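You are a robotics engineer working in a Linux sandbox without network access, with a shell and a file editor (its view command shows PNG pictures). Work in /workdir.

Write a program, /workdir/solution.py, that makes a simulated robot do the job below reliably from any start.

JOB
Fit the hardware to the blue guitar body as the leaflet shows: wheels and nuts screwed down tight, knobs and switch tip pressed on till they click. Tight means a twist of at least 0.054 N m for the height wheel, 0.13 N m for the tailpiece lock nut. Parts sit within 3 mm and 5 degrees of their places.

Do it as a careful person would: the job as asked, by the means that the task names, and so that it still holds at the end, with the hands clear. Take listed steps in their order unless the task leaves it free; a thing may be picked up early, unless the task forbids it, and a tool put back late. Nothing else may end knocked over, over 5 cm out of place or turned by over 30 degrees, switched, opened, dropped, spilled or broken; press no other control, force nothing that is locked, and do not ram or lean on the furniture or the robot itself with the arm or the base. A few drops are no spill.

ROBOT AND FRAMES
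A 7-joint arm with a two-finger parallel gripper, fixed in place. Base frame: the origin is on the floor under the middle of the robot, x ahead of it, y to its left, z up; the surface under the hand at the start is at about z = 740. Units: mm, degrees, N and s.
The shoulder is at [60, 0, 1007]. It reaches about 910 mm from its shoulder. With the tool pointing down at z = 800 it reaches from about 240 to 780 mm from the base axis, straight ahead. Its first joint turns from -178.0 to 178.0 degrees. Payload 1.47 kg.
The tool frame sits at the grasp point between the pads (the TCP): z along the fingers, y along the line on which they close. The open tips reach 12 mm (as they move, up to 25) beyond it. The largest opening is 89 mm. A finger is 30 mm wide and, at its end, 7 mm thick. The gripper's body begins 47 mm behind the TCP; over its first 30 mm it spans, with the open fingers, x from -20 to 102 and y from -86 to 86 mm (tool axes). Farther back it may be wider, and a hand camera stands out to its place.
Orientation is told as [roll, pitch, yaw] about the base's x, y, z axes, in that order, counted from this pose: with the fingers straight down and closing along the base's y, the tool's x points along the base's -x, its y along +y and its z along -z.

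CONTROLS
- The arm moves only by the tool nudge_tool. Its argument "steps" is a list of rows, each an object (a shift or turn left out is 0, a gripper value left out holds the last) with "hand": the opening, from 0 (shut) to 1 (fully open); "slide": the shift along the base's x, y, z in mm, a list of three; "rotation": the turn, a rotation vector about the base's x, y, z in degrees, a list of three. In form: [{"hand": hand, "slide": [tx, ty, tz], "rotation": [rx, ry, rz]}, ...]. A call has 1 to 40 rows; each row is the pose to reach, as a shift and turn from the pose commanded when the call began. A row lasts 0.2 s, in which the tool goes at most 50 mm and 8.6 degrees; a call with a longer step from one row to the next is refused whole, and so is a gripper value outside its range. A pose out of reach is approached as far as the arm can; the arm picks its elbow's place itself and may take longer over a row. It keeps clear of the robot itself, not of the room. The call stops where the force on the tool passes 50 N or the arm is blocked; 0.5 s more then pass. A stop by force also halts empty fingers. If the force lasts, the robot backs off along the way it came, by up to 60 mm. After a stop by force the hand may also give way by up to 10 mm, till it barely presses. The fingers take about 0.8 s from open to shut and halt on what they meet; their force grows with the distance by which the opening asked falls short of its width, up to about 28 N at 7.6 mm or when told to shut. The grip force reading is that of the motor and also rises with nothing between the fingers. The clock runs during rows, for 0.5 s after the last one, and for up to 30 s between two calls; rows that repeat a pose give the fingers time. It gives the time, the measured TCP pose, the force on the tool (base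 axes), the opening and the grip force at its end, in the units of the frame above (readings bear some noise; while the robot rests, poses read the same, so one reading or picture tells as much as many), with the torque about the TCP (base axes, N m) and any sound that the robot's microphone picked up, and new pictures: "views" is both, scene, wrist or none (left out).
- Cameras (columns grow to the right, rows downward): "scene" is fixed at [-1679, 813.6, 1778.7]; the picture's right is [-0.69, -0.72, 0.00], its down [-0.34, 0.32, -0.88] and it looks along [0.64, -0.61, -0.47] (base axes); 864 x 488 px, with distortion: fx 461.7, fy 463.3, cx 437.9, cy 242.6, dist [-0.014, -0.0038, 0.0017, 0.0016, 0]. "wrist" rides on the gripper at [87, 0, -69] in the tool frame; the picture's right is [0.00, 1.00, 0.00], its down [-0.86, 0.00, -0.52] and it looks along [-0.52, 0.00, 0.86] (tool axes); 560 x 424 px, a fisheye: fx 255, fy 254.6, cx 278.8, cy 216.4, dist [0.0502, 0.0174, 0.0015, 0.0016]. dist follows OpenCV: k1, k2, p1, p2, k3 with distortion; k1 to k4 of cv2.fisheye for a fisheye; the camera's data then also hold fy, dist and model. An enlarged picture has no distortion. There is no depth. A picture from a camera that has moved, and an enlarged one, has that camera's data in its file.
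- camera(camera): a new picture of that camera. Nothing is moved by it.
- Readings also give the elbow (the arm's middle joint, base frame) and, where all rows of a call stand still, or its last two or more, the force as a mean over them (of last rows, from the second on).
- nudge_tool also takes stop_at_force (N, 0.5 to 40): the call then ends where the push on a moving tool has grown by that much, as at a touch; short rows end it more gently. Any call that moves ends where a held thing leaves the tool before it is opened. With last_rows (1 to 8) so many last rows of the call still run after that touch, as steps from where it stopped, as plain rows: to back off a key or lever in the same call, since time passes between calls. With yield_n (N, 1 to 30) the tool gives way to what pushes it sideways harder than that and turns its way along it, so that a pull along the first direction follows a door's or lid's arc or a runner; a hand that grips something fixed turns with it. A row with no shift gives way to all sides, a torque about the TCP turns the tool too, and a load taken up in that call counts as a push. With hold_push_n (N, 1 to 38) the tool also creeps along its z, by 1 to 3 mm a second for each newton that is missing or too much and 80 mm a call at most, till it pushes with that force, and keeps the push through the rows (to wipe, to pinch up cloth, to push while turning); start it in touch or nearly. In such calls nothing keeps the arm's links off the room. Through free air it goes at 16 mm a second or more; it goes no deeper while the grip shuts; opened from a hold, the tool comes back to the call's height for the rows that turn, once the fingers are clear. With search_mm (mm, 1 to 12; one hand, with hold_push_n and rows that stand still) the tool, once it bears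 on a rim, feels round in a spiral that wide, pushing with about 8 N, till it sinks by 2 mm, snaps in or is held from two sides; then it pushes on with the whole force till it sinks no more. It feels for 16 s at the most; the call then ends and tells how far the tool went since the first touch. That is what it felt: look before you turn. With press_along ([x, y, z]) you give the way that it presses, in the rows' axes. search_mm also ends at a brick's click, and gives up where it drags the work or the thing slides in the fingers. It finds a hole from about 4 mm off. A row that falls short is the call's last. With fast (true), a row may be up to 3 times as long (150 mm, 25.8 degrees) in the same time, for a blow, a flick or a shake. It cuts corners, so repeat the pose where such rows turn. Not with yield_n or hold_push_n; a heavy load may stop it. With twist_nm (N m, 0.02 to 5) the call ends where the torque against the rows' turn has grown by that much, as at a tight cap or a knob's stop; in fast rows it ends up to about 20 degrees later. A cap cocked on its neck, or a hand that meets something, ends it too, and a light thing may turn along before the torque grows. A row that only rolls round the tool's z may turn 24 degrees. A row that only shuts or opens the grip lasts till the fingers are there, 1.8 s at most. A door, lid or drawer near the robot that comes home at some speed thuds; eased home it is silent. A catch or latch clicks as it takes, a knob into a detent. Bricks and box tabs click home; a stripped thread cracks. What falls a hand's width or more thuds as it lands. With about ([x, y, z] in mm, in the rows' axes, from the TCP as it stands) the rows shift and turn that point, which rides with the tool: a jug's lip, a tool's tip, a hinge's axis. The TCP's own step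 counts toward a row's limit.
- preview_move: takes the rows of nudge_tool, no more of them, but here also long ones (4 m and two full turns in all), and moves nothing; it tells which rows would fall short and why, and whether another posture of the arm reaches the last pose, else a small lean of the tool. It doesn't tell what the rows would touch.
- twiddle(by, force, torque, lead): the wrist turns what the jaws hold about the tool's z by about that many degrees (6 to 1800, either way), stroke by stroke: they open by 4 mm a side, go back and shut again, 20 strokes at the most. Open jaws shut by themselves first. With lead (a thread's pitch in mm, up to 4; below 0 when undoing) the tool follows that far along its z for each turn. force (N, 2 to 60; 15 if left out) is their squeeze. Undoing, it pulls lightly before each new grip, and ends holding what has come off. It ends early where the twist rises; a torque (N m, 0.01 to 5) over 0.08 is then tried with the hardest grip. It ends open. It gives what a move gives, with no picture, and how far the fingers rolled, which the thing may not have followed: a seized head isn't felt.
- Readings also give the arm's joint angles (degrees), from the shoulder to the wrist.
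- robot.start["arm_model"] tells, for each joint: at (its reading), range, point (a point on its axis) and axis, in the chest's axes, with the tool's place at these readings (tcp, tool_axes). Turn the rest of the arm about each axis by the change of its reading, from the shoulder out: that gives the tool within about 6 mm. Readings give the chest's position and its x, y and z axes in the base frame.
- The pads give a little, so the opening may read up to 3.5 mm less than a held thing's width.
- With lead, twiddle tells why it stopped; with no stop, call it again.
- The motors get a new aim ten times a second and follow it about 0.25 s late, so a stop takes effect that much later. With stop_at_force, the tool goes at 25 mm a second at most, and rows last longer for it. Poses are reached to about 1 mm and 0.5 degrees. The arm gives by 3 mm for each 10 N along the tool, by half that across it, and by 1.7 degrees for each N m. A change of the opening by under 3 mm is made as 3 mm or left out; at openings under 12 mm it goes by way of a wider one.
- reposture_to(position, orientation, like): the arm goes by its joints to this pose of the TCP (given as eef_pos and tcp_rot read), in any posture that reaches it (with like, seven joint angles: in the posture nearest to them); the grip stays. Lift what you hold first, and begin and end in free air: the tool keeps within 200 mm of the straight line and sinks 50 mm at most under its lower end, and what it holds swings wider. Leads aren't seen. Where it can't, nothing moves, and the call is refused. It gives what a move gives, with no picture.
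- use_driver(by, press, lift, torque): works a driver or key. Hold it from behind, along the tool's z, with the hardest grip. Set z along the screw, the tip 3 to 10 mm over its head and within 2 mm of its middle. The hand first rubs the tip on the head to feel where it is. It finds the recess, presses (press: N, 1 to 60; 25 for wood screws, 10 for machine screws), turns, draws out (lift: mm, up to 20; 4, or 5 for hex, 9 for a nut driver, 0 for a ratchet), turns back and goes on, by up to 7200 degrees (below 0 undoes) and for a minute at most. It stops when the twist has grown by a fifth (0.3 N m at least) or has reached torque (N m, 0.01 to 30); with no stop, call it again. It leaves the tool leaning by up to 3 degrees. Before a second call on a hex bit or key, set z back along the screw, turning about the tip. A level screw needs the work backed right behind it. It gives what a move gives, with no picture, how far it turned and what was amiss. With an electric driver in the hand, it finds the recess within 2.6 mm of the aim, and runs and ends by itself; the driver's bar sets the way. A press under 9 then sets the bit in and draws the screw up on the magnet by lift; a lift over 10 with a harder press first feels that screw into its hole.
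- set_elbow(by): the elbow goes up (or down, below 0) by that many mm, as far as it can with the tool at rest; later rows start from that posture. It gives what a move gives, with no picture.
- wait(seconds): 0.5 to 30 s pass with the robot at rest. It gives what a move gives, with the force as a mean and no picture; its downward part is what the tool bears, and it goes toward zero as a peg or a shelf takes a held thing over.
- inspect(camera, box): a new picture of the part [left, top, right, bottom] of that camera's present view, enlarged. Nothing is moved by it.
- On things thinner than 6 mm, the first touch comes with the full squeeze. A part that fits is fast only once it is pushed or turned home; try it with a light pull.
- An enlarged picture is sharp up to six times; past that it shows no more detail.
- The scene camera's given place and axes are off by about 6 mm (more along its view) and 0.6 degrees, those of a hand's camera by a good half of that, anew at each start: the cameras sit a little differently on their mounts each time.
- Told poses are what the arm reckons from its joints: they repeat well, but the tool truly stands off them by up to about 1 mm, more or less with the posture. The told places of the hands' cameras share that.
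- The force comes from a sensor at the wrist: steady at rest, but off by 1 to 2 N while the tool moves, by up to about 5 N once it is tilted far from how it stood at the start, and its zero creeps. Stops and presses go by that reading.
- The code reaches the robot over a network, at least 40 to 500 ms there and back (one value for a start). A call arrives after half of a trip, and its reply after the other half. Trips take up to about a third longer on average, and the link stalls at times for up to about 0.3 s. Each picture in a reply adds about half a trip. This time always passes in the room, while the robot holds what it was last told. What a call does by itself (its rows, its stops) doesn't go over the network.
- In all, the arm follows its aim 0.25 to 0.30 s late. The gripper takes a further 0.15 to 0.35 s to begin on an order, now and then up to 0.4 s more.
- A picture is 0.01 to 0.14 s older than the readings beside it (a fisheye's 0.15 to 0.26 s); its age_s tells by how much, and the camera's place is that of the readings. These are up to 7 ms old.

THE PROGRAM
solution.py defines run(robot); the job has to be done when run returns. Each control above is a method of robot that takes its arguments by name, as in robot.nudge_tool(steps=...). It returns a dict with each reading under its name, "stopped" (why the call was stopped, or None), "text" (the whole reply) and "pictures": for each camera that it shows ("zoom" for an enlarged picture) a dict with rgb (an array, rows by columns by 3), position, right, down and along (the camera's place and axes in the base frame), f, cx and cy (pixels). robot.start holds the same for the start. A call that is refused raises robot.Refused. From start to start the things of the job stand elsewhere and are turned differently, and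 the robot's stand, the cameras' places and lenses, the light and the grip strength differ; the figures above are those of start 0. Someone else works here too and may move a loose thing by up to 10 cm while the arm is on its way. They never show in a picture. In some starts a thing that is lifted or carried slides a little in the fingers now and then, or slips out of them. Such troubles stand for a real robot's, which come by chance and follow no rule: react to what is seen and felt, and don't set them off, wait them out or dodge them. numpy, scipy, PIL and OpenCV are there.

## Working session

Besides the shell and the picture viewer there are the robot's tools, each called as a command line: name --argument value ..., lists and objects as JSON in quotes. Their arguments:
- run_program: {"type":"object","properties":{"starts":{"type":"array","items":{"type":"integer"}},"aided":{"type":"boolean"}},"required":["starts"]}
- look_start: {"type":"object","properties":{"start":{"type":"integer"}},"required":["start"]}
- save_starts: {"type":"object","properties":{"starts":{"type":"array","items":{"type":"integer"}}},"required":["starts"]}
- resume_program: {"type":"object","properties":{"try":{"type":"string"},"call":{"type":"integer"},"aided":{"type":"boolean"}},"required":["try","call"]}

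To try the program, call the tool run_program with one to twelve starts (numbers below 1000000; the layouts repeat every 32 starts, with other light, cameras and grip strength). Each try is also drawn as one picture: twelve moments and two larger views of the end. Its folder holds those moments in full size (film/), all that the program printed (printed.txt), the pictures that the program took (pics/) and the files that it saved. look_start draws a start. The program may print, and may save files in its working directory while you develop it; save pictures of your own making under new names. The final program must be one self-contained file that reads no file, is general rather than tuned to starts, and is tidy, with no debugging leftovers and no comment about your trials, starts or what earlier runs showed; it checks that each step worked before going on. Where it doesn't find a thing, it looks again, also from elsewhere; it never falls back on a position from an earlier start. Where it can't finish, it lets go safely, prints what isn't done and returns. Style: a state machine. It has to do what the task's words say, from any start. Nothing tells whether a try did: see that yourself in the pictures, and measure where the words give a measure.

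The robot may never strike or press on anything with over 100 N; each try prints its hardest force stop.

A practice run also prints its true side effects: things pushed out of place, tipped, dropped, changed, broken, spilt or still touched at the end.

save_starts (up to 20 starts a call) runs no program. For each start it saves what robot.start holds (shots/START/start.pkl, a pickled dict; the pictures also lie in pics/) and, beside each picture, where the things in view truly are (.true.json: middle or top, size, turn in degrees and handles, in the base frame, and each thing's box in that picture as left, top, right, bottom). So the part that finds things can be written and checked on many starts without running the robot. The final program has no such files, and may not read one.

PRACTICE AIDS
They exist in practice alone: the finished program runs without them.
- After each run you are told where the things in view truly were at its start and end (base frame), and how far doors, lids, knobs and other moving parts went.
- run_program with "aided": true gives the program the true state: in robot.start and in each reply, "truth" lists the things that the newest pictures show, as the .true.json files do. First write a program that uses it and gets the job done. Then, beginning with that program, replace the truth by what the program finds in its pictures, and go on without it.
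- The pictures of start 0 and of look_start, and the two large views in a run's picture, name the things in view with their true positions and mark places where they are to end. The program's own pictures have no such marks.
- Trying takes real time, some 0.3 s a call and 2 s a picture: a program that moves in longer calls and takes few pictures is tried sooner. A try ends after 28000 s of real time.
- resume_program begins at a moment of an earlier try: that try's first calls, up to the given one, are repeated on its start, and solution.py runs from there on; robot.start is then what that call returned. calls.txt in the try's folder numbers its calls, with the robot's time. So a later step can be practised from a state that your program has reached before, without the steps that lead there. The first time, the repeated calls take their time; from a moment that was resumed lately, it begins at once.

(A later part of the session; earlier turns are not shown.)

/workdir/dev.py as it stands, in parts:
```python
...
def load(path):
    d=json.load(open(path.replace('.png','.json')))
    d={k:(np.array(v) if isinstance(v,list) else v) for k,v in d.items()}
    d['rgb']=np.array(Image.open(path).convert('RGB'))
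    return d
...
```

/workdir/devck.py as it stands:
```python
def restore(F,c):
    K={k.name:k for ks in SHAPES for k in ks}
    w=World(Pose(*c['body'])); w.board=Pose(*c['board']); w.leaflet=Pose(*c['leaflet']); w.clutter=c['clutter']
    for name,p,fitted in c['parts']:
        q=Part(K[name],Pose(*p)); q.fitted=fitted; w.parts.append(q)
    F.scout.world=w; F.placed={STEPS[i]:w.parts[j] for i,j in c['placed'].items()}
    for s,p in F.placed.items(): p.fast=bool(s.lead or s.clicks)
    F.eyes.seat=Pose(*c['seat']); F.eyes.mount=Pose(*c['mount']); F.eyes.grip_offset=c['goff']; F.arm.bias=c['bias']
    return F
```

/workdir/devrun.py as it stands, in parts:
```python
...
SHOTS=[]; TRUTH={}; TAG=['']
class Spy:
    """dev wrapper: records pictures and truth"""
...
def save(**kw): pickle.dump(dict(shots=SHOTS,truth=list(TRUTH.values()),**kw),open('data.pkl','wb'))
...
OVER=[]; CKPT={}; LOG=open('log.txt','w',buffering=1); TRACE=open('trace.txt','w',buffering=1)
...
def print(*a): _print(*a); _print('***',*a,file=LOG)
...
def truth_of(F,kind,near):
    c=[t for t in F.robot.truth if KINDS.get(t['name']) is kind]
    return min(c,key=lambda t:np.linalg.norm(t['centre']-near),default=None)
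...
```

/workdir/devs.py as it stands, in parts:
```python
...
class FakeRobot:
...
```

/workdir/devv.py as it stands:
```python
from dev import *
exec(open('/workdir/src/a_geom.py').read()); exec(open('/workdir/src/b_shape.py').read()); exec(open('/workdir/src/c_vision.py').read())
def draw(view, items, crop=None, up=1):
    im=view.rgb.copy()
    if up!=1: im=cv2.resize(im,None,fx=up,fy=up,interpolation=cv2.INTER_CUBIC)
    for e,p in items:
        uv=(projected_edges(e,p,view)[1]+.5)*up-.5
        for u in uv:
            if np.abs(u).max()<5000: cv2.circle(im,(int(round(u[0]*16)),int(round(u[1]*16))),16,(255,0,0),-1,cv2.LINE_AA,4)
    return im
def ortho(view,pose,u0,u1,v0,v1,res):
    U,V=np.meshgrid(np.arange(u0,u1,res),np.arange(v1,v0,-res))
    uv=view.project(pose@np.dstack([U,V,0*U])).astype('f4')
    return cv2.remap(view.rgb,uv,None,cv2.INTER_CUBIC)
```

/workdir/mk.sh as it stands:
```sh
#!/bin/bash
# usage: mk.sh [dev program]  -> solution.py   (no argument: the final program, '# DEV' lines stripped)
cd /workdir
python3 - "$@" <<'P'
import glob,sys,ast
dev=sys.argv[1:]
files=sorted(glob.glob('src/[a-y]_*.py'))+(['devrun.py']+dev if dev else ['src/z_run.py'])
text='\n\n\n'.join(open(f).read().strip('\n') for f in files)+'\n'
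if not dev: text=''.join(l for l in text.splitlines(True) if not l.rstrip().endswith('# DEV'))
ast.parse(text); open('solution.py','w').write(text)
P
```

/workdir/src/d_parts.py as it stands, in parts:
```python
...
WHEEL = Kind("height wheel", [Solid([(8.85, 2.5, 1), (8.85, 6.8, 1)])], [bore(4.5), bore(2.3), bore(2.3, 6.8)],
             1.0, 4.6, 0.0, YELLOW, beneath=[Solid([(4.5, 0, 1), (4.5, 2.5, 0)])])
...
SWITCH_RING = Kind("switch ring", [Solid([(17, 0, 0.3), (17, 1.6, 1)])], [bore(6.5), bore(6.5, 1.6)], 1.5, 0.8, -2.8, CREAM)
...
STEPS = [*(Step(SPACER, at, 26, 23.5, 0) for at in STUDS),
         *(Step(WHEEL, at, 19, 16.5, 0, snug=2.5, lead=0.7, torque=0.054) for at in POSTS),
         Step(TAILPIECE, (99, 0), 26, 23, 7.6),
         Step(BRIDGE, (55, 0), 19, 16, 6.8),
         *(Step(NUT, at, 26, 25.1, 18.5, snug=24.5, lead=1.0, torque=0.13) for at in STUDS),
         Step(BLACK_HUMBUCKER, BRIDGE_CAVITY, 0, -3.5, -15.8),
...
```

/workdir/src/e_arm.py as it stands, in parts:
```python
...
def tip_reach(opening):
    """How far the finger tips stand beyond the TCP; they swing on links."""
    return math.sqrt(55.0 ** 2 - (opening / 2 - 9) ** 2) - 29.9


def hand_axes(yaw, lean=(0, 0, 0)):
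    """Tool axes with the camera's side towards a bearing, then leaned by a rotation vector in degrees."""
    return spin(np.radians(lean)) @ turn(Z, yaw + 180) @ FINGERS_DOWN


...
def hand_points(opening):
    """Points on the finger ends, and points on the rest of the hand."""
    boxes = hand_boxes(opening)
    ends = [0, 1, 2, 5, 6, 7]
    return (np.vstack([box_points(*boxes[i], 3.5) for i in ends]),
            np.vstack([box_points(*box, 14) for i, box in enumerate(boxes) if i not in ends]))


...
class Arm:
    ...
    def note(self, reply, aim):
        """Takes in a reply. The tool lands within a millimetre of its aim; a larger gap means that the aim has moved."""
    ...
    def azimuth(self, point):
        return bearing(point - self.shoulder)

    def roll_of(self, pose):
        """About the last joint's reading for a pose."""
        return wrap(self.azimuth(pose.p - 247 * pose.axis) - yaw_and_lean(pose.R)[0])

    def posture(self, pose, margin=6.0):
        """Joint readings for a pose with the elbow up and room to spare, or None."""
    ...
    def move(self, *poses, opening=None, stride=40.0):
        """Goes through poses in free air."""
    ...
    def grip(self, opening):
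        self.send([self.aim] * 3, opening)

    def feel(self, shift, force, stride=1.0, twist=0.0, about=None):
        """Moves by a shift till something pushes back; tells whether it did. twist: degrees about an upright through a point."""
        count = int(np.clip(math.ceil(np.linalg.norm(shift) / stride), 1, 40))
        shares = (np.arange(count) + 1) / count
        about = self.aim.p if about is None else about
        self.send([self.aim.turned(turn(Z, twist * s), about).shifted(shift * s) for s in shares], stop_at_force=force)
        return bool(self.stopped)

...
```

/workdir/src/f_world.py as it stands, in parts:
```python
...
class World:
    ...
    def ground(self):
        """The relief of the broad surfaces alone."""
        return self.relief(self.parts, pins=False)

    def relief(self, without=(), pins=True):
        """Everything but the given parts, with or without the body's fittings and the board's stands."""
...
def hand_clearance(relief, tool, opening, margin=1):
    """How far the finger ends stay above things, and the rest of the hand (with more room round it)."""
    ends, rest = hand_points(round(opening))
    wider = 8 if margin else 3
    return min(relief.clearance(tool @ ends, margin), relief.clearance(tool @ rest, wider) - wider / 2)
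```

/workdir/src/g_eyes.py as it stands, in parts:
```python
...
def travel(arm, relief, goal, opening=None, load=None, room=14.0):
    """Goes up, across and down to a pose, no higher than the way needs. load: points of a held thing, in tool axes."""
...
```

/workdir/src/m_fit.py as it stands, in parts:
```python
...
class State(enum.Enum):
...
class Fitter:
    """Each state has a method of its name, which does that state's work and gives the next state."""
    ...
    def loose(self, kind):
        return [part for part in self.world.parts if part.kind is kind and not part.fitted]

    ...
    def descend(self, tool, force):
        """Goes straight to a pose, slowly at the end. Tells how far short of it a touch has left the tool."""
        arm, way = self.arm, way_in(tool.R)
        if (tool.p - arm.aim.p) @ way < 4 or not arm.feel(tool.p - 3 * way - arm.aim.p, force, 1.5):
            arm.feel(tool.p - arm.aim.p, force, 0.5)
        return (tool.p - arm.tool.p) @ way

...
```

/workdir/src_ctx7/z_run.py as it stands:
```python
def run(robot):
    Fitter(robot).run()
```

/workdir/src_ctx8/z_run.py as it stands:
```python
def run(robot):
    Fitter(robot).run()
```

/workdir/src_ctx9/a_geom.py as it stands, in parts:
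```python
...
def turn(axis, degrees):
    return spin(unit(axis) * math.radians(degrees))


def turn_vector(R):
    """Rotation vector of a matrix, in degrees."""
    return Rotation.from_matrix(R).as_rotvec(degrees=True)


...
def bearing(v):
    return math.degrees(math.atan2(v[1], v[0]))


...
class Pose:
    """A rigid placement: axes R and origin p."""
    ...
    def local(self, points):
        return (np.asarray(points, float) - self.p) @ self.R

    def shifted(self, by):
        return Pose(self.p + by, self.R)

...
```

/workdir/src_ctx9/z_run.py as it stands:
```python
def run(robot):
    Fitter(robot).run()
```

```bash
cd /workdir; cat > p_res.py <<'P'
exec(open('/workdir/devck.py').read())
def resumed(robot,run,placed=None,cls=None):
    n=int(run.split('start')[1]); now=robot.start
    spy=Spy(robot); spy.start=pickle.load(open(f'/workdir/shots/{n}/start.pkl','rb'))
    C=pickle.load(open(f'/workdir/runs/{run}/ckpt.pkl','rb')); c=[c for c in C.values() if c['state']=='NEXT_STEP' and placed in (None,len(c['placed']))][-1]
    F=restore((cls or Fitter)(spy),c); F.arm.note(now,Pose()); return F
P
cat > x_wheel.py <<'P'
class One(Fitter):
    def next_step(s):
        return State.DONE if len(s.placed)>3 else super().next_step()
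def run(robot):
    F=resumed(robot,'030_start174',3,One); w,arm=F.world,F.arm
    p=F.loose(WHEEL)[0]; p.pose=w.board@Pose((273.3,-19.8,6.8),turn(Y,180))
    try:
        for at,roll in (((150,-100),171),((150,-100),-171),((125,183),170),((125,183),-170)):
            spot=w.board@(*at,150); goal=Pose(spot,hand_axes(arm.azimuth(spot)-roll))
            try:
                travel(arm,w.relief(),goal,40); note('roll',roll,arm.joints); F.descend(goal.shifted(-Z*32),3); note(arm.joints,arm.tool.p-goal.p,turn_vector(arm.tool.R@goal.R.T))
            except Trouble as e: note('roll',roll,e,arm.joints)
        F.run(State.NEXT_STEP)
    finally: save(over=OVER,mount=(F.eyes.mount.p,F.eyes.mount.R),seat=(F.eyes.seat.p,F.eyes.seat.R))
P
./mk.sh p_res.py x_wheel.py
```

```text
(no output)
```

resume_program --try "030_start174" --call 293 --aided true

```text
start 174: the program ran to its end; ended at 1240 s after 104 calls; force stops 0; side effects: none; picture: runs/032_start174/film.png
truly, at the start (base frame, mm): gold humbucker middle [645.0, 404.0, 761.0], turned -77.0 degrees; pickup ring middle [486.0, 340.0, 764.0], turned -90.0 degrees; black humbucker middle [596.0, 190.0, 766.0], turned -53.0 degrees; pickup ring middle [486.0, 260.0, 764.0], turned -90.0 degrees; saddle bridge middle [338.0, 395.0, 757.0], turned -48.0 degrees; tailpiece middle [371.0, 270.0, 758.0], turned -90.0 degrees; tailpiece spacer middle [418.0, -340.0, 765.0], turned -90.0 degrees; tailpiece spacer middle [418.0, -395.0, 765.0], turned -90.0 degrees; switch ring middle [386.0, -465.0, 762.0], turned -90.0 degrees; height wheel middle [361.0, -340.0, 764.0], turned -90.0 degrees; tailpiece lock nut middle [299.0, -166.0, 748.0], turned -93.0 degrees; height wheel middle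 [361.0, -395.0, 764.0], turned -90.0 degrees; tailpiece lock nut middle [559.0, -392.0, 758.0], turned -108.0 degrees; amber speed knob middle [677.0, -292.0, 747.0], turned 105.0 degrees; amber speed knob middle [322.0, -354.0, 760.0], turned -160.0 degrees; black speed knob middle [516.0, -383.0, 760.0], turned 26.0 degrees
truly, at the end (base frame, mm): gold humbucker middle [646.0, 405.0, 761.0], turned -79.0 degrees; pickup ring middle [486.0, 340.0, 764.0], turned -90.0 degrees; black humbucker middle [596.0, 190.0, 766.0], turned -53.0 degrees; pickup ring middle [486.0, 260.0, 764.0], turned -90.0 degrees; saddle bridge middle [338.0, 395.0, 756.0], turned -49.0 degrees; tailpiece middle [371.0, 270.0, 758.0], turned -90.0 degrees; tailpiece spacer middle [527.0, -163.0, 801.0], turned -102.0 degrees; tailpiece spacer middle [445.0, -164.0, 801.0], turned -102.0 degrees; height wheel middle [523.0, -119.0, 801.0], turned -80.0 degrees; tailpiece lock nut middle [299.0, -166.0, 748.0], turned -93.0 degrees; height wheel middle [449.0, -119.0, 801.0], turned -156.0 degrees; amber speed knob middle [677.0, -292.0, 747.0], turned 105.0 degrees; amber speed knob middle [322.0, -354.0, 760.0], turned -160.0 degrees; black speed knob middle [625.0, -334.0, 760.0], turned 51.0 degrees; guitar body middle [485.0, -66.0, 788.0], turned -90.0 degrees; body work board middle [486.0, -65.0, 752.0], turned -90.0 degrees
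Not done: the tailpiece at (99, 0) on the body
Not done: the bridge at (55, 0) on the body
Not done: the lock nut at (99, 41) on the body
Not done: the lock nut at (99, -41) on the body
Not done: the black humbucker at (11, 0) on the body
Not done: the gold humbucker at (-91, 0) on the body
Not done: the pickup ring at (11, 0) on the body
Not done: the pickup ring at (-91, 0) on the body
Not done: the amber knob at (71, -88) on the body
Not done: the amber knob at (123, -76) on the body
Not done: the black knob at (101, -128) on the body
Not done: the black knob at (153, -112) on the body
Not done: the switch ring at (-111, 84) on the body
Not done: the switch tip at (-111, 84) on the body
```

```bash
cd /workdir; cat runs/032_start174/log.txt | cut -c1-220 | grep -v "Not done"
```

```text
  roll 171 [-24.3 -10.3  -9.1 139.2  -2.2  50.9 172.7]
  [-24.3  -6.9  -9.3 141.8  -1.7  45.1 172.3] [ -0.15  -0.17 -31.92] [-0.09  0.04 -0.1 ]
  roll -171 [   9.3  -13.9  -41.9  139.2  -11.6   51.7 -161.9]
  [  10.2   -9.5  -43.5  141.8   -9.1   45.4 -164. ] [  0.05   0.53 -32.12] [ 0.01 -0.14 -0.1 ]
  roll 170 [-14.1  36.6  -4.9  76.5   3.   67.3 168.3]
  [-13.7  38.3  -5.1  79.    3.5  63.1 168.1] [  0.25   1.09 -32.16] [ 0.03  0.2  -0.01]
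  roll -170 [ -19.2   36.3    2.5   76.8   -1.6   66.9 -169.3]
  [ -19.4   38.     2.8   79.4   -2.    62.6 -169. ] [  0.35   0.69 -31.96] [0.   0.   0.19]
  plan [273.5 -19.5   3.3] T180 true [ 0.6 -0.6  0.3] 180
  way 2
[28 978s] PICK height wheel
  before grasp [-0.18  0.05 -0.  ] 0.82 108.00
  short 1.11 -1.39  ground -0.90 True
  gripped 16.70 of 17.70 F [-0.9  0.6  0.7] lean 60.00 moved [-0.1  0.2  0.1]
[35 998s] RESTAGE height wheel
  set down short -0.38 lean 24.00 T 95.90 [284.98   2.64  30.07]
  plan [271.9 -13.1   7.6] T90 true [ 1.2 -1.2  1. ] 90
  way 2
[49 1026s] PICK height wheel
  before grasp [ 0.2   0.16 -0.  ] 0.74 140.00
  short 1.76 -0.74  ground -0.42 True
  gripped 16.70 of 17.70 F [-0.4 -0.7  1.1] lean 10.00 moved [0.  0.  0.4]
[55 1044s] RESTAGE height wheel
  set down short -0.08 lean 30.00 T 50.05 [352.24 -14.21  30.34]
  plan [352.5 -15.4   3.3] T0 true [ 0.4 -0.5  0.3] 0
  way 0
[66 1068s] PICK height wheel
  before grasp [ 0.2  -0.16 -0.  ] 0.69 104.00
  short 1.39 -1.11  ground -0.25 True
  gripped 16.40 of 17.70 F [-0.4 -0.6  0.4] lean 0.00 moved [0.  0.  0.2]
[72 1086s] HOVER height wheel
  in hand [ 0.13  0.21 -0.  ] 0.73 free [ 0.38  0.19 -0.31] 0.96 true [-0.6  0.5  0.7] 1
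  place [0.12 0.36 0.  ] 0.84 59.50
  poke (0, 0) off [-0.51 -0.11]  touch 15.53 [-0.4 -0.6 -0.2]  
  lowered 2.73 room 15.00 [-0.3 -0.7  0. ]
[78 1102s] SCREW height wheel
  twiddle 3.00 2.50 None 1050.00 150.10
  twiddle 1.15 0.46 the twist at the wrist rose to the torque asked for 385.00 -23.20
  yaw (-153.0, 797.0)  pull 0.01 0.01 [np.float64(0.12), np.float64(0.06), np.float64(0.01), np.float64(-0.01), np.float64(0.23), np.float64(0.23), np.float64(0.19), np.float64(0.15)] 0.10
  yaw (-156.0, 797.0)[97 1230s] CHECK height wheel
  check 0.61 3  seat [-0.05 -0.29 -0.15] 0.80 0
```

```bash
cd /workdir; grep -n "" runs/029_start133/calls.txt | sed -n 238,246p; cat > x_ring.py <<'P'
def run(robot):
    F=resumed(robot,'029_start133'); w,arm=F.world,F.arm; F.step=STEPS[-2]
    p=F.loose(SWITCH_RING)[0]; p.pose=w.board@Pose((349.5,-19.8,0)); S=dict(p=p)
    def where():
        r=F.robot.camera(camera='wrist'); SHOTS.pop(); t=truth_of(F,SWITCH_RING,S['p'].centre)
        c=np.array(t['centre'],float); S['p'].pose=Pose([*c[:2],w.board.p[2]]); note('   ring at',w.board.local(c).round(1),'tilt',t['tilt'],'yaw',t['yaw']); return S['p'].pose.p
    def go(xy,R,op,z=0):
        ends=hand_points(round(op))[0]; tool=Pose([0,0,0],R); pts=tool@ends; low=pts[pts[:,2]<pts[:,2].min()+.01].mean(0)
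        tool=Pose(np.array([*xy[:2],w.board.p[2]+z])-low,R); travel(arm,w.relief(),tool.shifted(Z*25),op); F.descend(tool.shifted(-Z*3),1.5)
        note('   touch at',arm.tool.p[2]-tool.p[2],arm.force); return tool
    def up(): arm.move(arm.aim.shifted(Z*60),stride=15)
    U,Vv=w.board.R[:,0],w.board.R[:,1]; yu=bearing(U); yv=bearing(Vv)
    try:
        c=p.pose.p
        for name,way,R,op,back in (('x face',-U,hand_axes(yu),12,17+16+3),('y face',U,hand_axes(yv),0,17+7+3),('spatula',-U,turn(np.cross(Z,U),30)@hand_axes(yv),0,17+3),('x pitched',U,turn(np.cross(Z,U),-15)@hand_axes(yu),12,17+3)):
            if name=='x face': way=Vv; R=hand_axes(yv)
            note(name); go(c-way*back,R,op); arm.feel(way*25,6,1.5); note('   end',arm.force,arm.stopped,arm.tool.p); arm.feel(-way*2,6); up(); c=where()
        note('drag'); go(c,hand_axes(yv),0,1.6); arm.feel(-Z*3,2,.5); arm.feel(Vv*20,10,1.5); note('   end',arm.force,arm.stopped); up(); c=where()
        for f in (8,20):
            note('press',f); go(c,hand_axes(yv),42); arm.feel(-Z*9,f,.5); note('   ',arm.force); arm.grip(0); note('   width',arm.opening,arm.force); arm.grip(42); up(); c=where()
    finally: save(over=OVER,mount=(F.eyes.mount.p,F.eyes.mount.R),seat=(F.eyes.seat.p,F.eyes.seat.R))
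P
./mk.sh p_res.py x_ring.py
```

```text
238:238 572.9 s nudge_tool
239:239 576.1 s nudge_tool
240:240 578.1 s nudge_tool
241:241 578.2 s inspect
242:242 580.5 s nudge_tool
243:243 580.6 s inspect
244:244 584.3 s nudge_tool
245:245 584.4 s inspect
246:246 587.4 s nudge_tool
```

resume_program --try "029_start133" --call 244 --aided true

```text
start 133: the program ran to its end; ended at 692 s after 49 calls; force stops 1, the hardest at 50 N; side effects: none; picture: runs/033_start133/film.png
truly, at the start (base frame, mm): gold humbucker middle [180.0, 713.0, 766.0], turned 12.0 degrees; pickup ring middle [33.0, 655.0, 764.0], turned -45.0 degrees; black humbucker middle [173.0, 572.0, 766.0], turned -62.0 degrees; pickup ring middle [89.0, 598.0, 764.0], turned -45.0 degrees; saddle bridge middle [76.0, 340.0, 747.0], turned -141.0 degrees; tailpiece middle [-43.0, 532.0, 758.0], turned 92.0 degrees; tailpiece spacer middle [465.0, 126.0, 765.0], turned -45.0 degrees; tailpiece spacer middle [504.0, 87.0, 765.0], turned -45.0 degrees; switch ring middle [531.0, 15.0, 762.0], turned -45.0 degrees; height wheel middle [425.0, 86.0, 764.0], turned -45.0 degrees; tailpiece lock nut middle [567.0, 158.0, 758.0], turned -137.0 degrees; height wheel middle [464.0, 47.0, 764.0], turned -45.0 degrees; tailpiece lock nut middle [385.0, 38.0, 745.0], turned -162.0 degrees; amber speed knob middle [604.0, 195.0, 760.0], turned 4.0 degrees; amber speed knob middle [318.0, 108.0, 754.0], turned 140.0 degrees; black speed knob middle [642.0, 306.0, 754.0], turned -147.0 degrees
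truly, at the end (base frame, mm): gold humbucker middle [175.0, 669.0, 766.0], turned -10.0 degrees; pickup ring middle [33.0, 655.0, 764.0], turned -45.0 degrees; black humbucker middle [173.0, 572.0, 766.0], turned -61.0 degrees; pickup ring middle [89.0, 598.0, 764.0], turned -45.0 degrees; saddle bridge middle [75.0, 471.0, 760.0], turned 170.0 degrees; tailpiece middle [-43.0, 532.0, 758.0], turned 92.0 degrees; tailpiece spacer middle [465.0, 126.0, 765.0], turned -45.0 degrees; tailpiece spacer middle [504.0, 87.0, 765.0], turned -45.0 degrees; switch ring middle [557.0, 105.0, 754.0], turned -20.0 degrees; tailpiece lock nut middle [567.0, 158.0, 758.0], turned -137.0 degrees; height wheel middle [464.0, 47.0, 764.0], turned -45.0 degrees; amber speed knob middle [656.0, 150.0, 760.0], turned 5.0 degrees; amber speed knob middle [632.0, 129.0, 760.0], turned 167.0 degrees; black speed knob middle [506.0, 172.0, 760.0], turned -132.0 degrees; black speed knob middle [617.0, 264.0, 760.0], turned 71.0 degrees; switch tip middle [473.0, 9.0, 758.0], turned 8.0 degrees
```

```bash
cd /workdir; cat runs/033_start133/log.txt | cut -c1-220 | grep -v "Not done"
```

```text
  x face
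     touch at 15.67 [ 0.3 -0.6  1.1]
     end [ 0.5 -0.4  0.6] None [543.44 101.44 794.3 ]
     ring at [352.1 -19.5   0.6] tilt 0 yaw -19.00
  y face
     touch at -0.07 [ 0.8 -0.6  0.9]
     end [ 0.5 -1.9  3.1] stopped in row 8: the force on the tool changed by as much as was asked; the commanded pose now lies on the row's line, as far along as the tool got [540.04 120.44 779.3 ]
     ring at [352.8 -18.8   0.6] tilt 0 yaw -19.00
  spatula
     touch at -1.00 [ 0.3 -0.8  0.6]
     end [ 1.7 -2.3  3.6] None [556.54 104.14 778.3 ]
     ring at [351.4 -18.8   0.6] tilt 0 yaw -19.00
  x pitched
     touch at 0.98 [ 0.2 -0.4  0.7]
     end [-0.3  0.7  3.2] None [562.54  98.44 783.1 ]
     ring at [354.9 -18.1   0.6] tilt 0 yaw -19.00
  drag
     touch at 0.53 [ 0.  -0.6  1.3]
     end [ 0.3 -0.8  0.8] None
     ring at [354.9 -18.1   0.6] tilt 0 yaw -19.00
  press 8
     touch at 0.12 [ 0.2 -0.5  0.9]
      [-0.1 -1.   1.8]
     width 0.00 [-0.6  0.1  6.4]
     ring at [354.9 -18.1   0.6] tilt 0 yaw -19.00
  press 20
     touch at 0.02 [ 0.5 -0.6  1. ]
      [-6.8 -3.8 17.9]
  !! 46 stopped in row 2: the force on the tool passed its limit at 50 N (the readings are from after the stop); the commanded pose is now the measured one
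     width 0.00 [ 0.5 -0.9  0.6]
     ring at [356.4 -18.1   0.6] tilt 0 yaw -20.00
```

```bash
cd /workdir; grep -h "ground" runs/030_*/log.txt | head -20 | tr '\n' ' '; python3 - <<'P'
s=open('x_ring.py').read()
a=s.index("        for name,way,R,op,back"); b=s.index("    finally")
s=s[:a]+'''        for pitch,f,yaw in ((45,2.5,0),(55,2.5,20),(35,2.5,-20),(25,2.5,10),(45,6,-10),(55,6,5),(45,1,15)):
            d=turn(Z,yaw)@U; R=turn(np.cross(Z,d),pitch)@hand_axes(bearing(d)+180)
            if R[2,0]<0: R=turn(np.cross(Z,d),pitch)@hand_axes(bearing(d))
            d=-d; R=turn(Z,180)@R
            corner=np.array([-15,0,tip_reach(34)-1.5])+F.eyes.grip_offset
            tool=Pose(c+Z*1.7-R@corner,R); note('pitch',pitch,f,'roll',arm.roll_of(tool),hand_clearance(w.ground(),tool,42,0),R[2,0])
            travel(arm,w.relief(),tool.shifted(Z*30),42); F.descend(tool.shifted(-Z*(3+f/2)),f); note('   corner',w.board.local(arm.tool@corner)[2],arm.force)
            at=arm.aim; arm.grip(0); note('   width',arm.opening,arm.force,w.board.local(arm.tool@corner)[2])
            if arm.opening>25:
                arm.move(at.shifted(Z*30),stride=5); arm.move(at.shifted(Z*30+U*40),at.shifted(Z*30)); note('   lifted',arm.opening); c0=c; where(); F.descend(at.shifted(Z),2)
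            arm.grip(42); up(); c=where()
'''+s[b:]
open('x_ring.py','w').write(s)
P
./mk.sh p_res.py x_ring.py; export OMP_NUM_THREADS=1; cat > t_x.py <<'P'
from devs import *
F=restore(Fitter(FakeRobot(133)),[c for c in pickle.load(open('runs/029_start133/ckpt.pkl','rb')).values() if c['state']=='NEXT_STEP'][-1]); w=F.world; arm=F.arm; U=w.board.R[:,0]; c=w.board@(350,-20,0)
for p in w.parts: print(p.kind.name,w.board.local(p.centre).round())
for yaw in range(0,360,30):
    d=turn(Z,yaw)@U; R=turn(np.cross(Z,d),-45)@hand_axes(bearing(d)); corner=np.array([-15,0,tip_reach(34)-1.5]); tool=Pose(c+Z*1.7-R@corner,R)
    print(yaw,R[2,0].round(2),round(arm.roll_of(tool)),hand_clearance(w.relief([p for p in w.parts if p.kind is SWITCH_RING]),tool,42),arm.posture(tool))
P
./py t_x.py
```

```text
  ground 0.34 True   ground -0.93 True   ground 0.04 True   ground -1.92 True   ground -1.42 True   ground 0.07 True   ground -0.95 True   ground -0.95 True   ground -0.69 False   ground -0.63 True   ground 0.16 True   ground -0.44 True   ground -0.03 True   ground -1.13 False   ground -1.12 False height wheel [ 276. -126.   11.]
height wheel [ 331. -126.   11.]
spacer [276. -69.  12.]
spacer [331. -69.  12.]
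pickup ring [-324.    0.   11.]
pickup ring [-404.    0.   11.]
black knob [285. 136.   7.]
black humbucker [-246.   41.   14.]
lock nut [ 281. -187.   -8.]
tailpiece [-371. -140.    5.]
amber knob [325.  79.   8.]
lock nut [325.  27.   5.]
switch tip [-111.   83.   64.]
bridge [-244. -100.    7.]
gold humbucker [-313.  110.   14.]
amber knob [392.  51.   7.]
black knob [272.  -7.   7.]
switch ring [369.   2.   1.]
0 0.71 78 0.5283534512402639 [ 25.92  22.47  -0.25 128.42 -78.06  42.93 137.58]
30 0.71 41 0.5283534512299184 [  16.31   17.62   -0.    135.21 -120.2    25.22  146.01]
60 0.71 -4 0.5283534512195729 None
90 0.71 -48 0.5283534512092274 [   6.8    17.93    0.08  135.04  111.82   27.93 -143.45]
120 0.71 -83 0.5283534511987682 [  -2.24   23.9     0.25  126.02   72.52   46.14 -137.5 ]
150 0.71 -112 0.5283534511884227 [  -4.75   34.43    0.2   107.38   46.84   65.76 -140.3 ]
180 0.71 -137 0.5283534511780772 [  -1.59   46.63    0.1    84.61   29.16   85.32 -148.67]
210 0.71 -160 0.5283534511677317 [   4.89   58.61    0.07   61.9    14.28  102.32 -162.5 ]
240 0.71 178 0.5283534512817596 None
270 0.71 156 0.5283534512714141 [ 21.2   56.8   -0.08  65.36 -16.78  99.87 159.62]
300 0.71 133 0.5283534512610686 [ 27.24  44.49  -0.12  88.64 -31.79  82.07 146.75]
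330 0.71 107 0.5283534512507231 [ 29.62  32.45  -0.22 110.98 -50.45  62.39 139.28]
```

```bash
cd /workdir; python3 - <<'P'
s=open('x_ring.py').read()
a=s.index("            d=turn(Z,yaw)@U;"); b=s.index("            corner=")
s=s[:a]+"            d=turn(Z,yaw-15)@U; R=turn(np.cross(Z,d),-pitch)@hand_axes(bearing(d))\n"+s[b:]
open('x_ring.py','w').write(s)
P
./mk.sh p_res.py x_ring.py
```

```text
(no output)
```

resume_program --try "029_start133" --call 244 --aided true

```text
start 133: the program crashed; ended at 660 s after 36 calls; force stops 0; side effects: none; picture: runs/034_start133/film.png
truly, at the start (base frame, mm): gold humbucker middle [180.0, 713.0, 766.0], turned 12.0 degrees; pickup ring middle [33.0, 655.0, 764.0], turned -45.0 degrees; black humbucker middle [173.0, 572.0, 766.0], turned -62.0 degrees; pickup ring middle [89.0, 598.0, 764.0], turned -45.0 degrees; saddle bridge middle [76.0, 340.0, 747.0], turned -141.0 degrees; tailpiece middle [-43.0, 532.0, 758.0], turned 92.0 degrees; tailpiece spacer middle [465.0, 126.0, 765.0], turned -45.0 degrees; tailpiece spacer middle [504.0, 87.0, 765.0], turned -45.0 degrees; switch ring middle [531.0, 15.0, 762.0], turned -45.0 degrees; height wheel middle [425.0, 86.0, 764.0], turned -45.0 degrees; tailpiece lock nut middle [567.0, 158.0, 758.0], turned -137.0 degrees; height wheel middle [464.0, 47.0, 764.0], turned -45.0 degrees; tailpiece lock nut middle [385.0, 38.0, 745.0], turned -162.0 degrees; amber speed knob middle [604.0, 195.0, 760.0], turned 4.0 degrees; amber speed knob middle [318.0, 108.0, 754.0], turned 140.0 degrees; black speed knob middle [642.0, 306.0, 754.0], turned -147.0 degrees
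truly, at the end (base frame, mm): gold humbucker middle [175.0, 669.0, 766.0], turned -10.0 degrees; pickup ring middle [33.0, 655.0, 764.0], turned -45.0 degrees; black humbucker middle [173.0, 572.0, 766.0], turned -62.0 degrees; pickup ring middle [89.0, 598.0, 764.0], turned -45.0 degrees; saddle bridge middle [75.0, 471.0, 760.0], turned 170.0 degrees; tailpiece middle [-43.0, 532.0, 758.0], turned 92.0 degrees; tailpiece spacer middle [504.0, 87.0, 765.0], turned -45.0 degrees; switch ring middle [549.0, 101.0, 754.0], turned -19.0 degrees; height wheel middle [425.0, 86.0, 764.0], turned -45.0 degrees; tailpiece lock nut middle [567.0, 158.0, 758.0], turned -137.0 degrees; height wheel middle [464.0, 47.0, 764.0], turned -45.0 degrees; tailpiece lock nut middle [385.0, 38.0, 745.0], turned -162.0 degrees; amber speed knob middle [656.0, 150.0, 760.0], turned 5.0 degrees; amber speed knob middle [632.0, 129.0, 760.0], turned 167.0 degrees; black speed knob middle [506.0, 172.0, 760.0], turned -132.0 degrees; black speed knob middle [617.0, 264.0, 760.0], turned 71.0 degrees
Traceback (most recent call last):
  File "solution.py", line 2341, in run
    arm.move(at.shifted(Z*30),stride=5); arm.move(at.shifted(Z*30+U*40),at.shifted(Z*30)); note('   lifted',arm.opening); c0=c; where(); F.descend(at.shifted(Z),2)
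    ~~~~~~~~^^^^^^^^^^^^^^^^^^^^^^^^^^^
  File "solution.py", line 714, in move
    raise Trouble(f"the arm did not get where it was sent ({self.stopped})")
<run_path>.Trouble: the arm did not get where it was sent (stopped in row 2: the held thing left the tool; the commanded pose is now the measured one)
```

```bash
cd /workdir; cat runs/034_start133/log.txt | cut -c1-220 | grep -v "Not done"
```

```text
  pitch 45 2.50 roll 93.47 0.53 0.71
     corner 0.55 [ 0.2 -0.4  0.8]
  !! 4 stopped in row 1: the held thing left the tool; the commanded pose is now the measured one
     width 0.00 [ 1.1 -0.1  1.5] 1.85
     ring at [352.8 -20.2   0.6] tilt 0 yaw -17.00
  pitch 55 2.50 roll 76.34 0.44 0.82
     corner 0.37 [-0.2 -0.5  1.1]
     width 31.40 [-0.4  0.4  1.7] 0.87
     lifted 31.40
     ring at [353.5 -20.9  29.6] tilt 0 yaw -17.00
     ring at [353.5 -20.9   0.6] tilt 0 yaw -17.00
  pitch 35 2.50 roll 107.68 0.50 0.57
     corner 0.66 [ 0.1 -0.6  1.2]
     width 31.70 [-0.5 -0.6  3.6] 1.36
     lifted 31.70
     ring at [353.5 -20.9  29.6] tilt 0 yaw -17.00
     ring at [353.5 -20.9   0.6] tilt 0 yaw -17.00
  pitch 25 2.50 roll 73.04 0.59 0.42
     corner 0.51 [ 0.7 -0.7  1.8]
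     width 31.70 [ 0.  -0.5  3.1] 1.71
  !! 36 stopped in row 2: the held thing left the tool; the commanded pose is now the measured one
```

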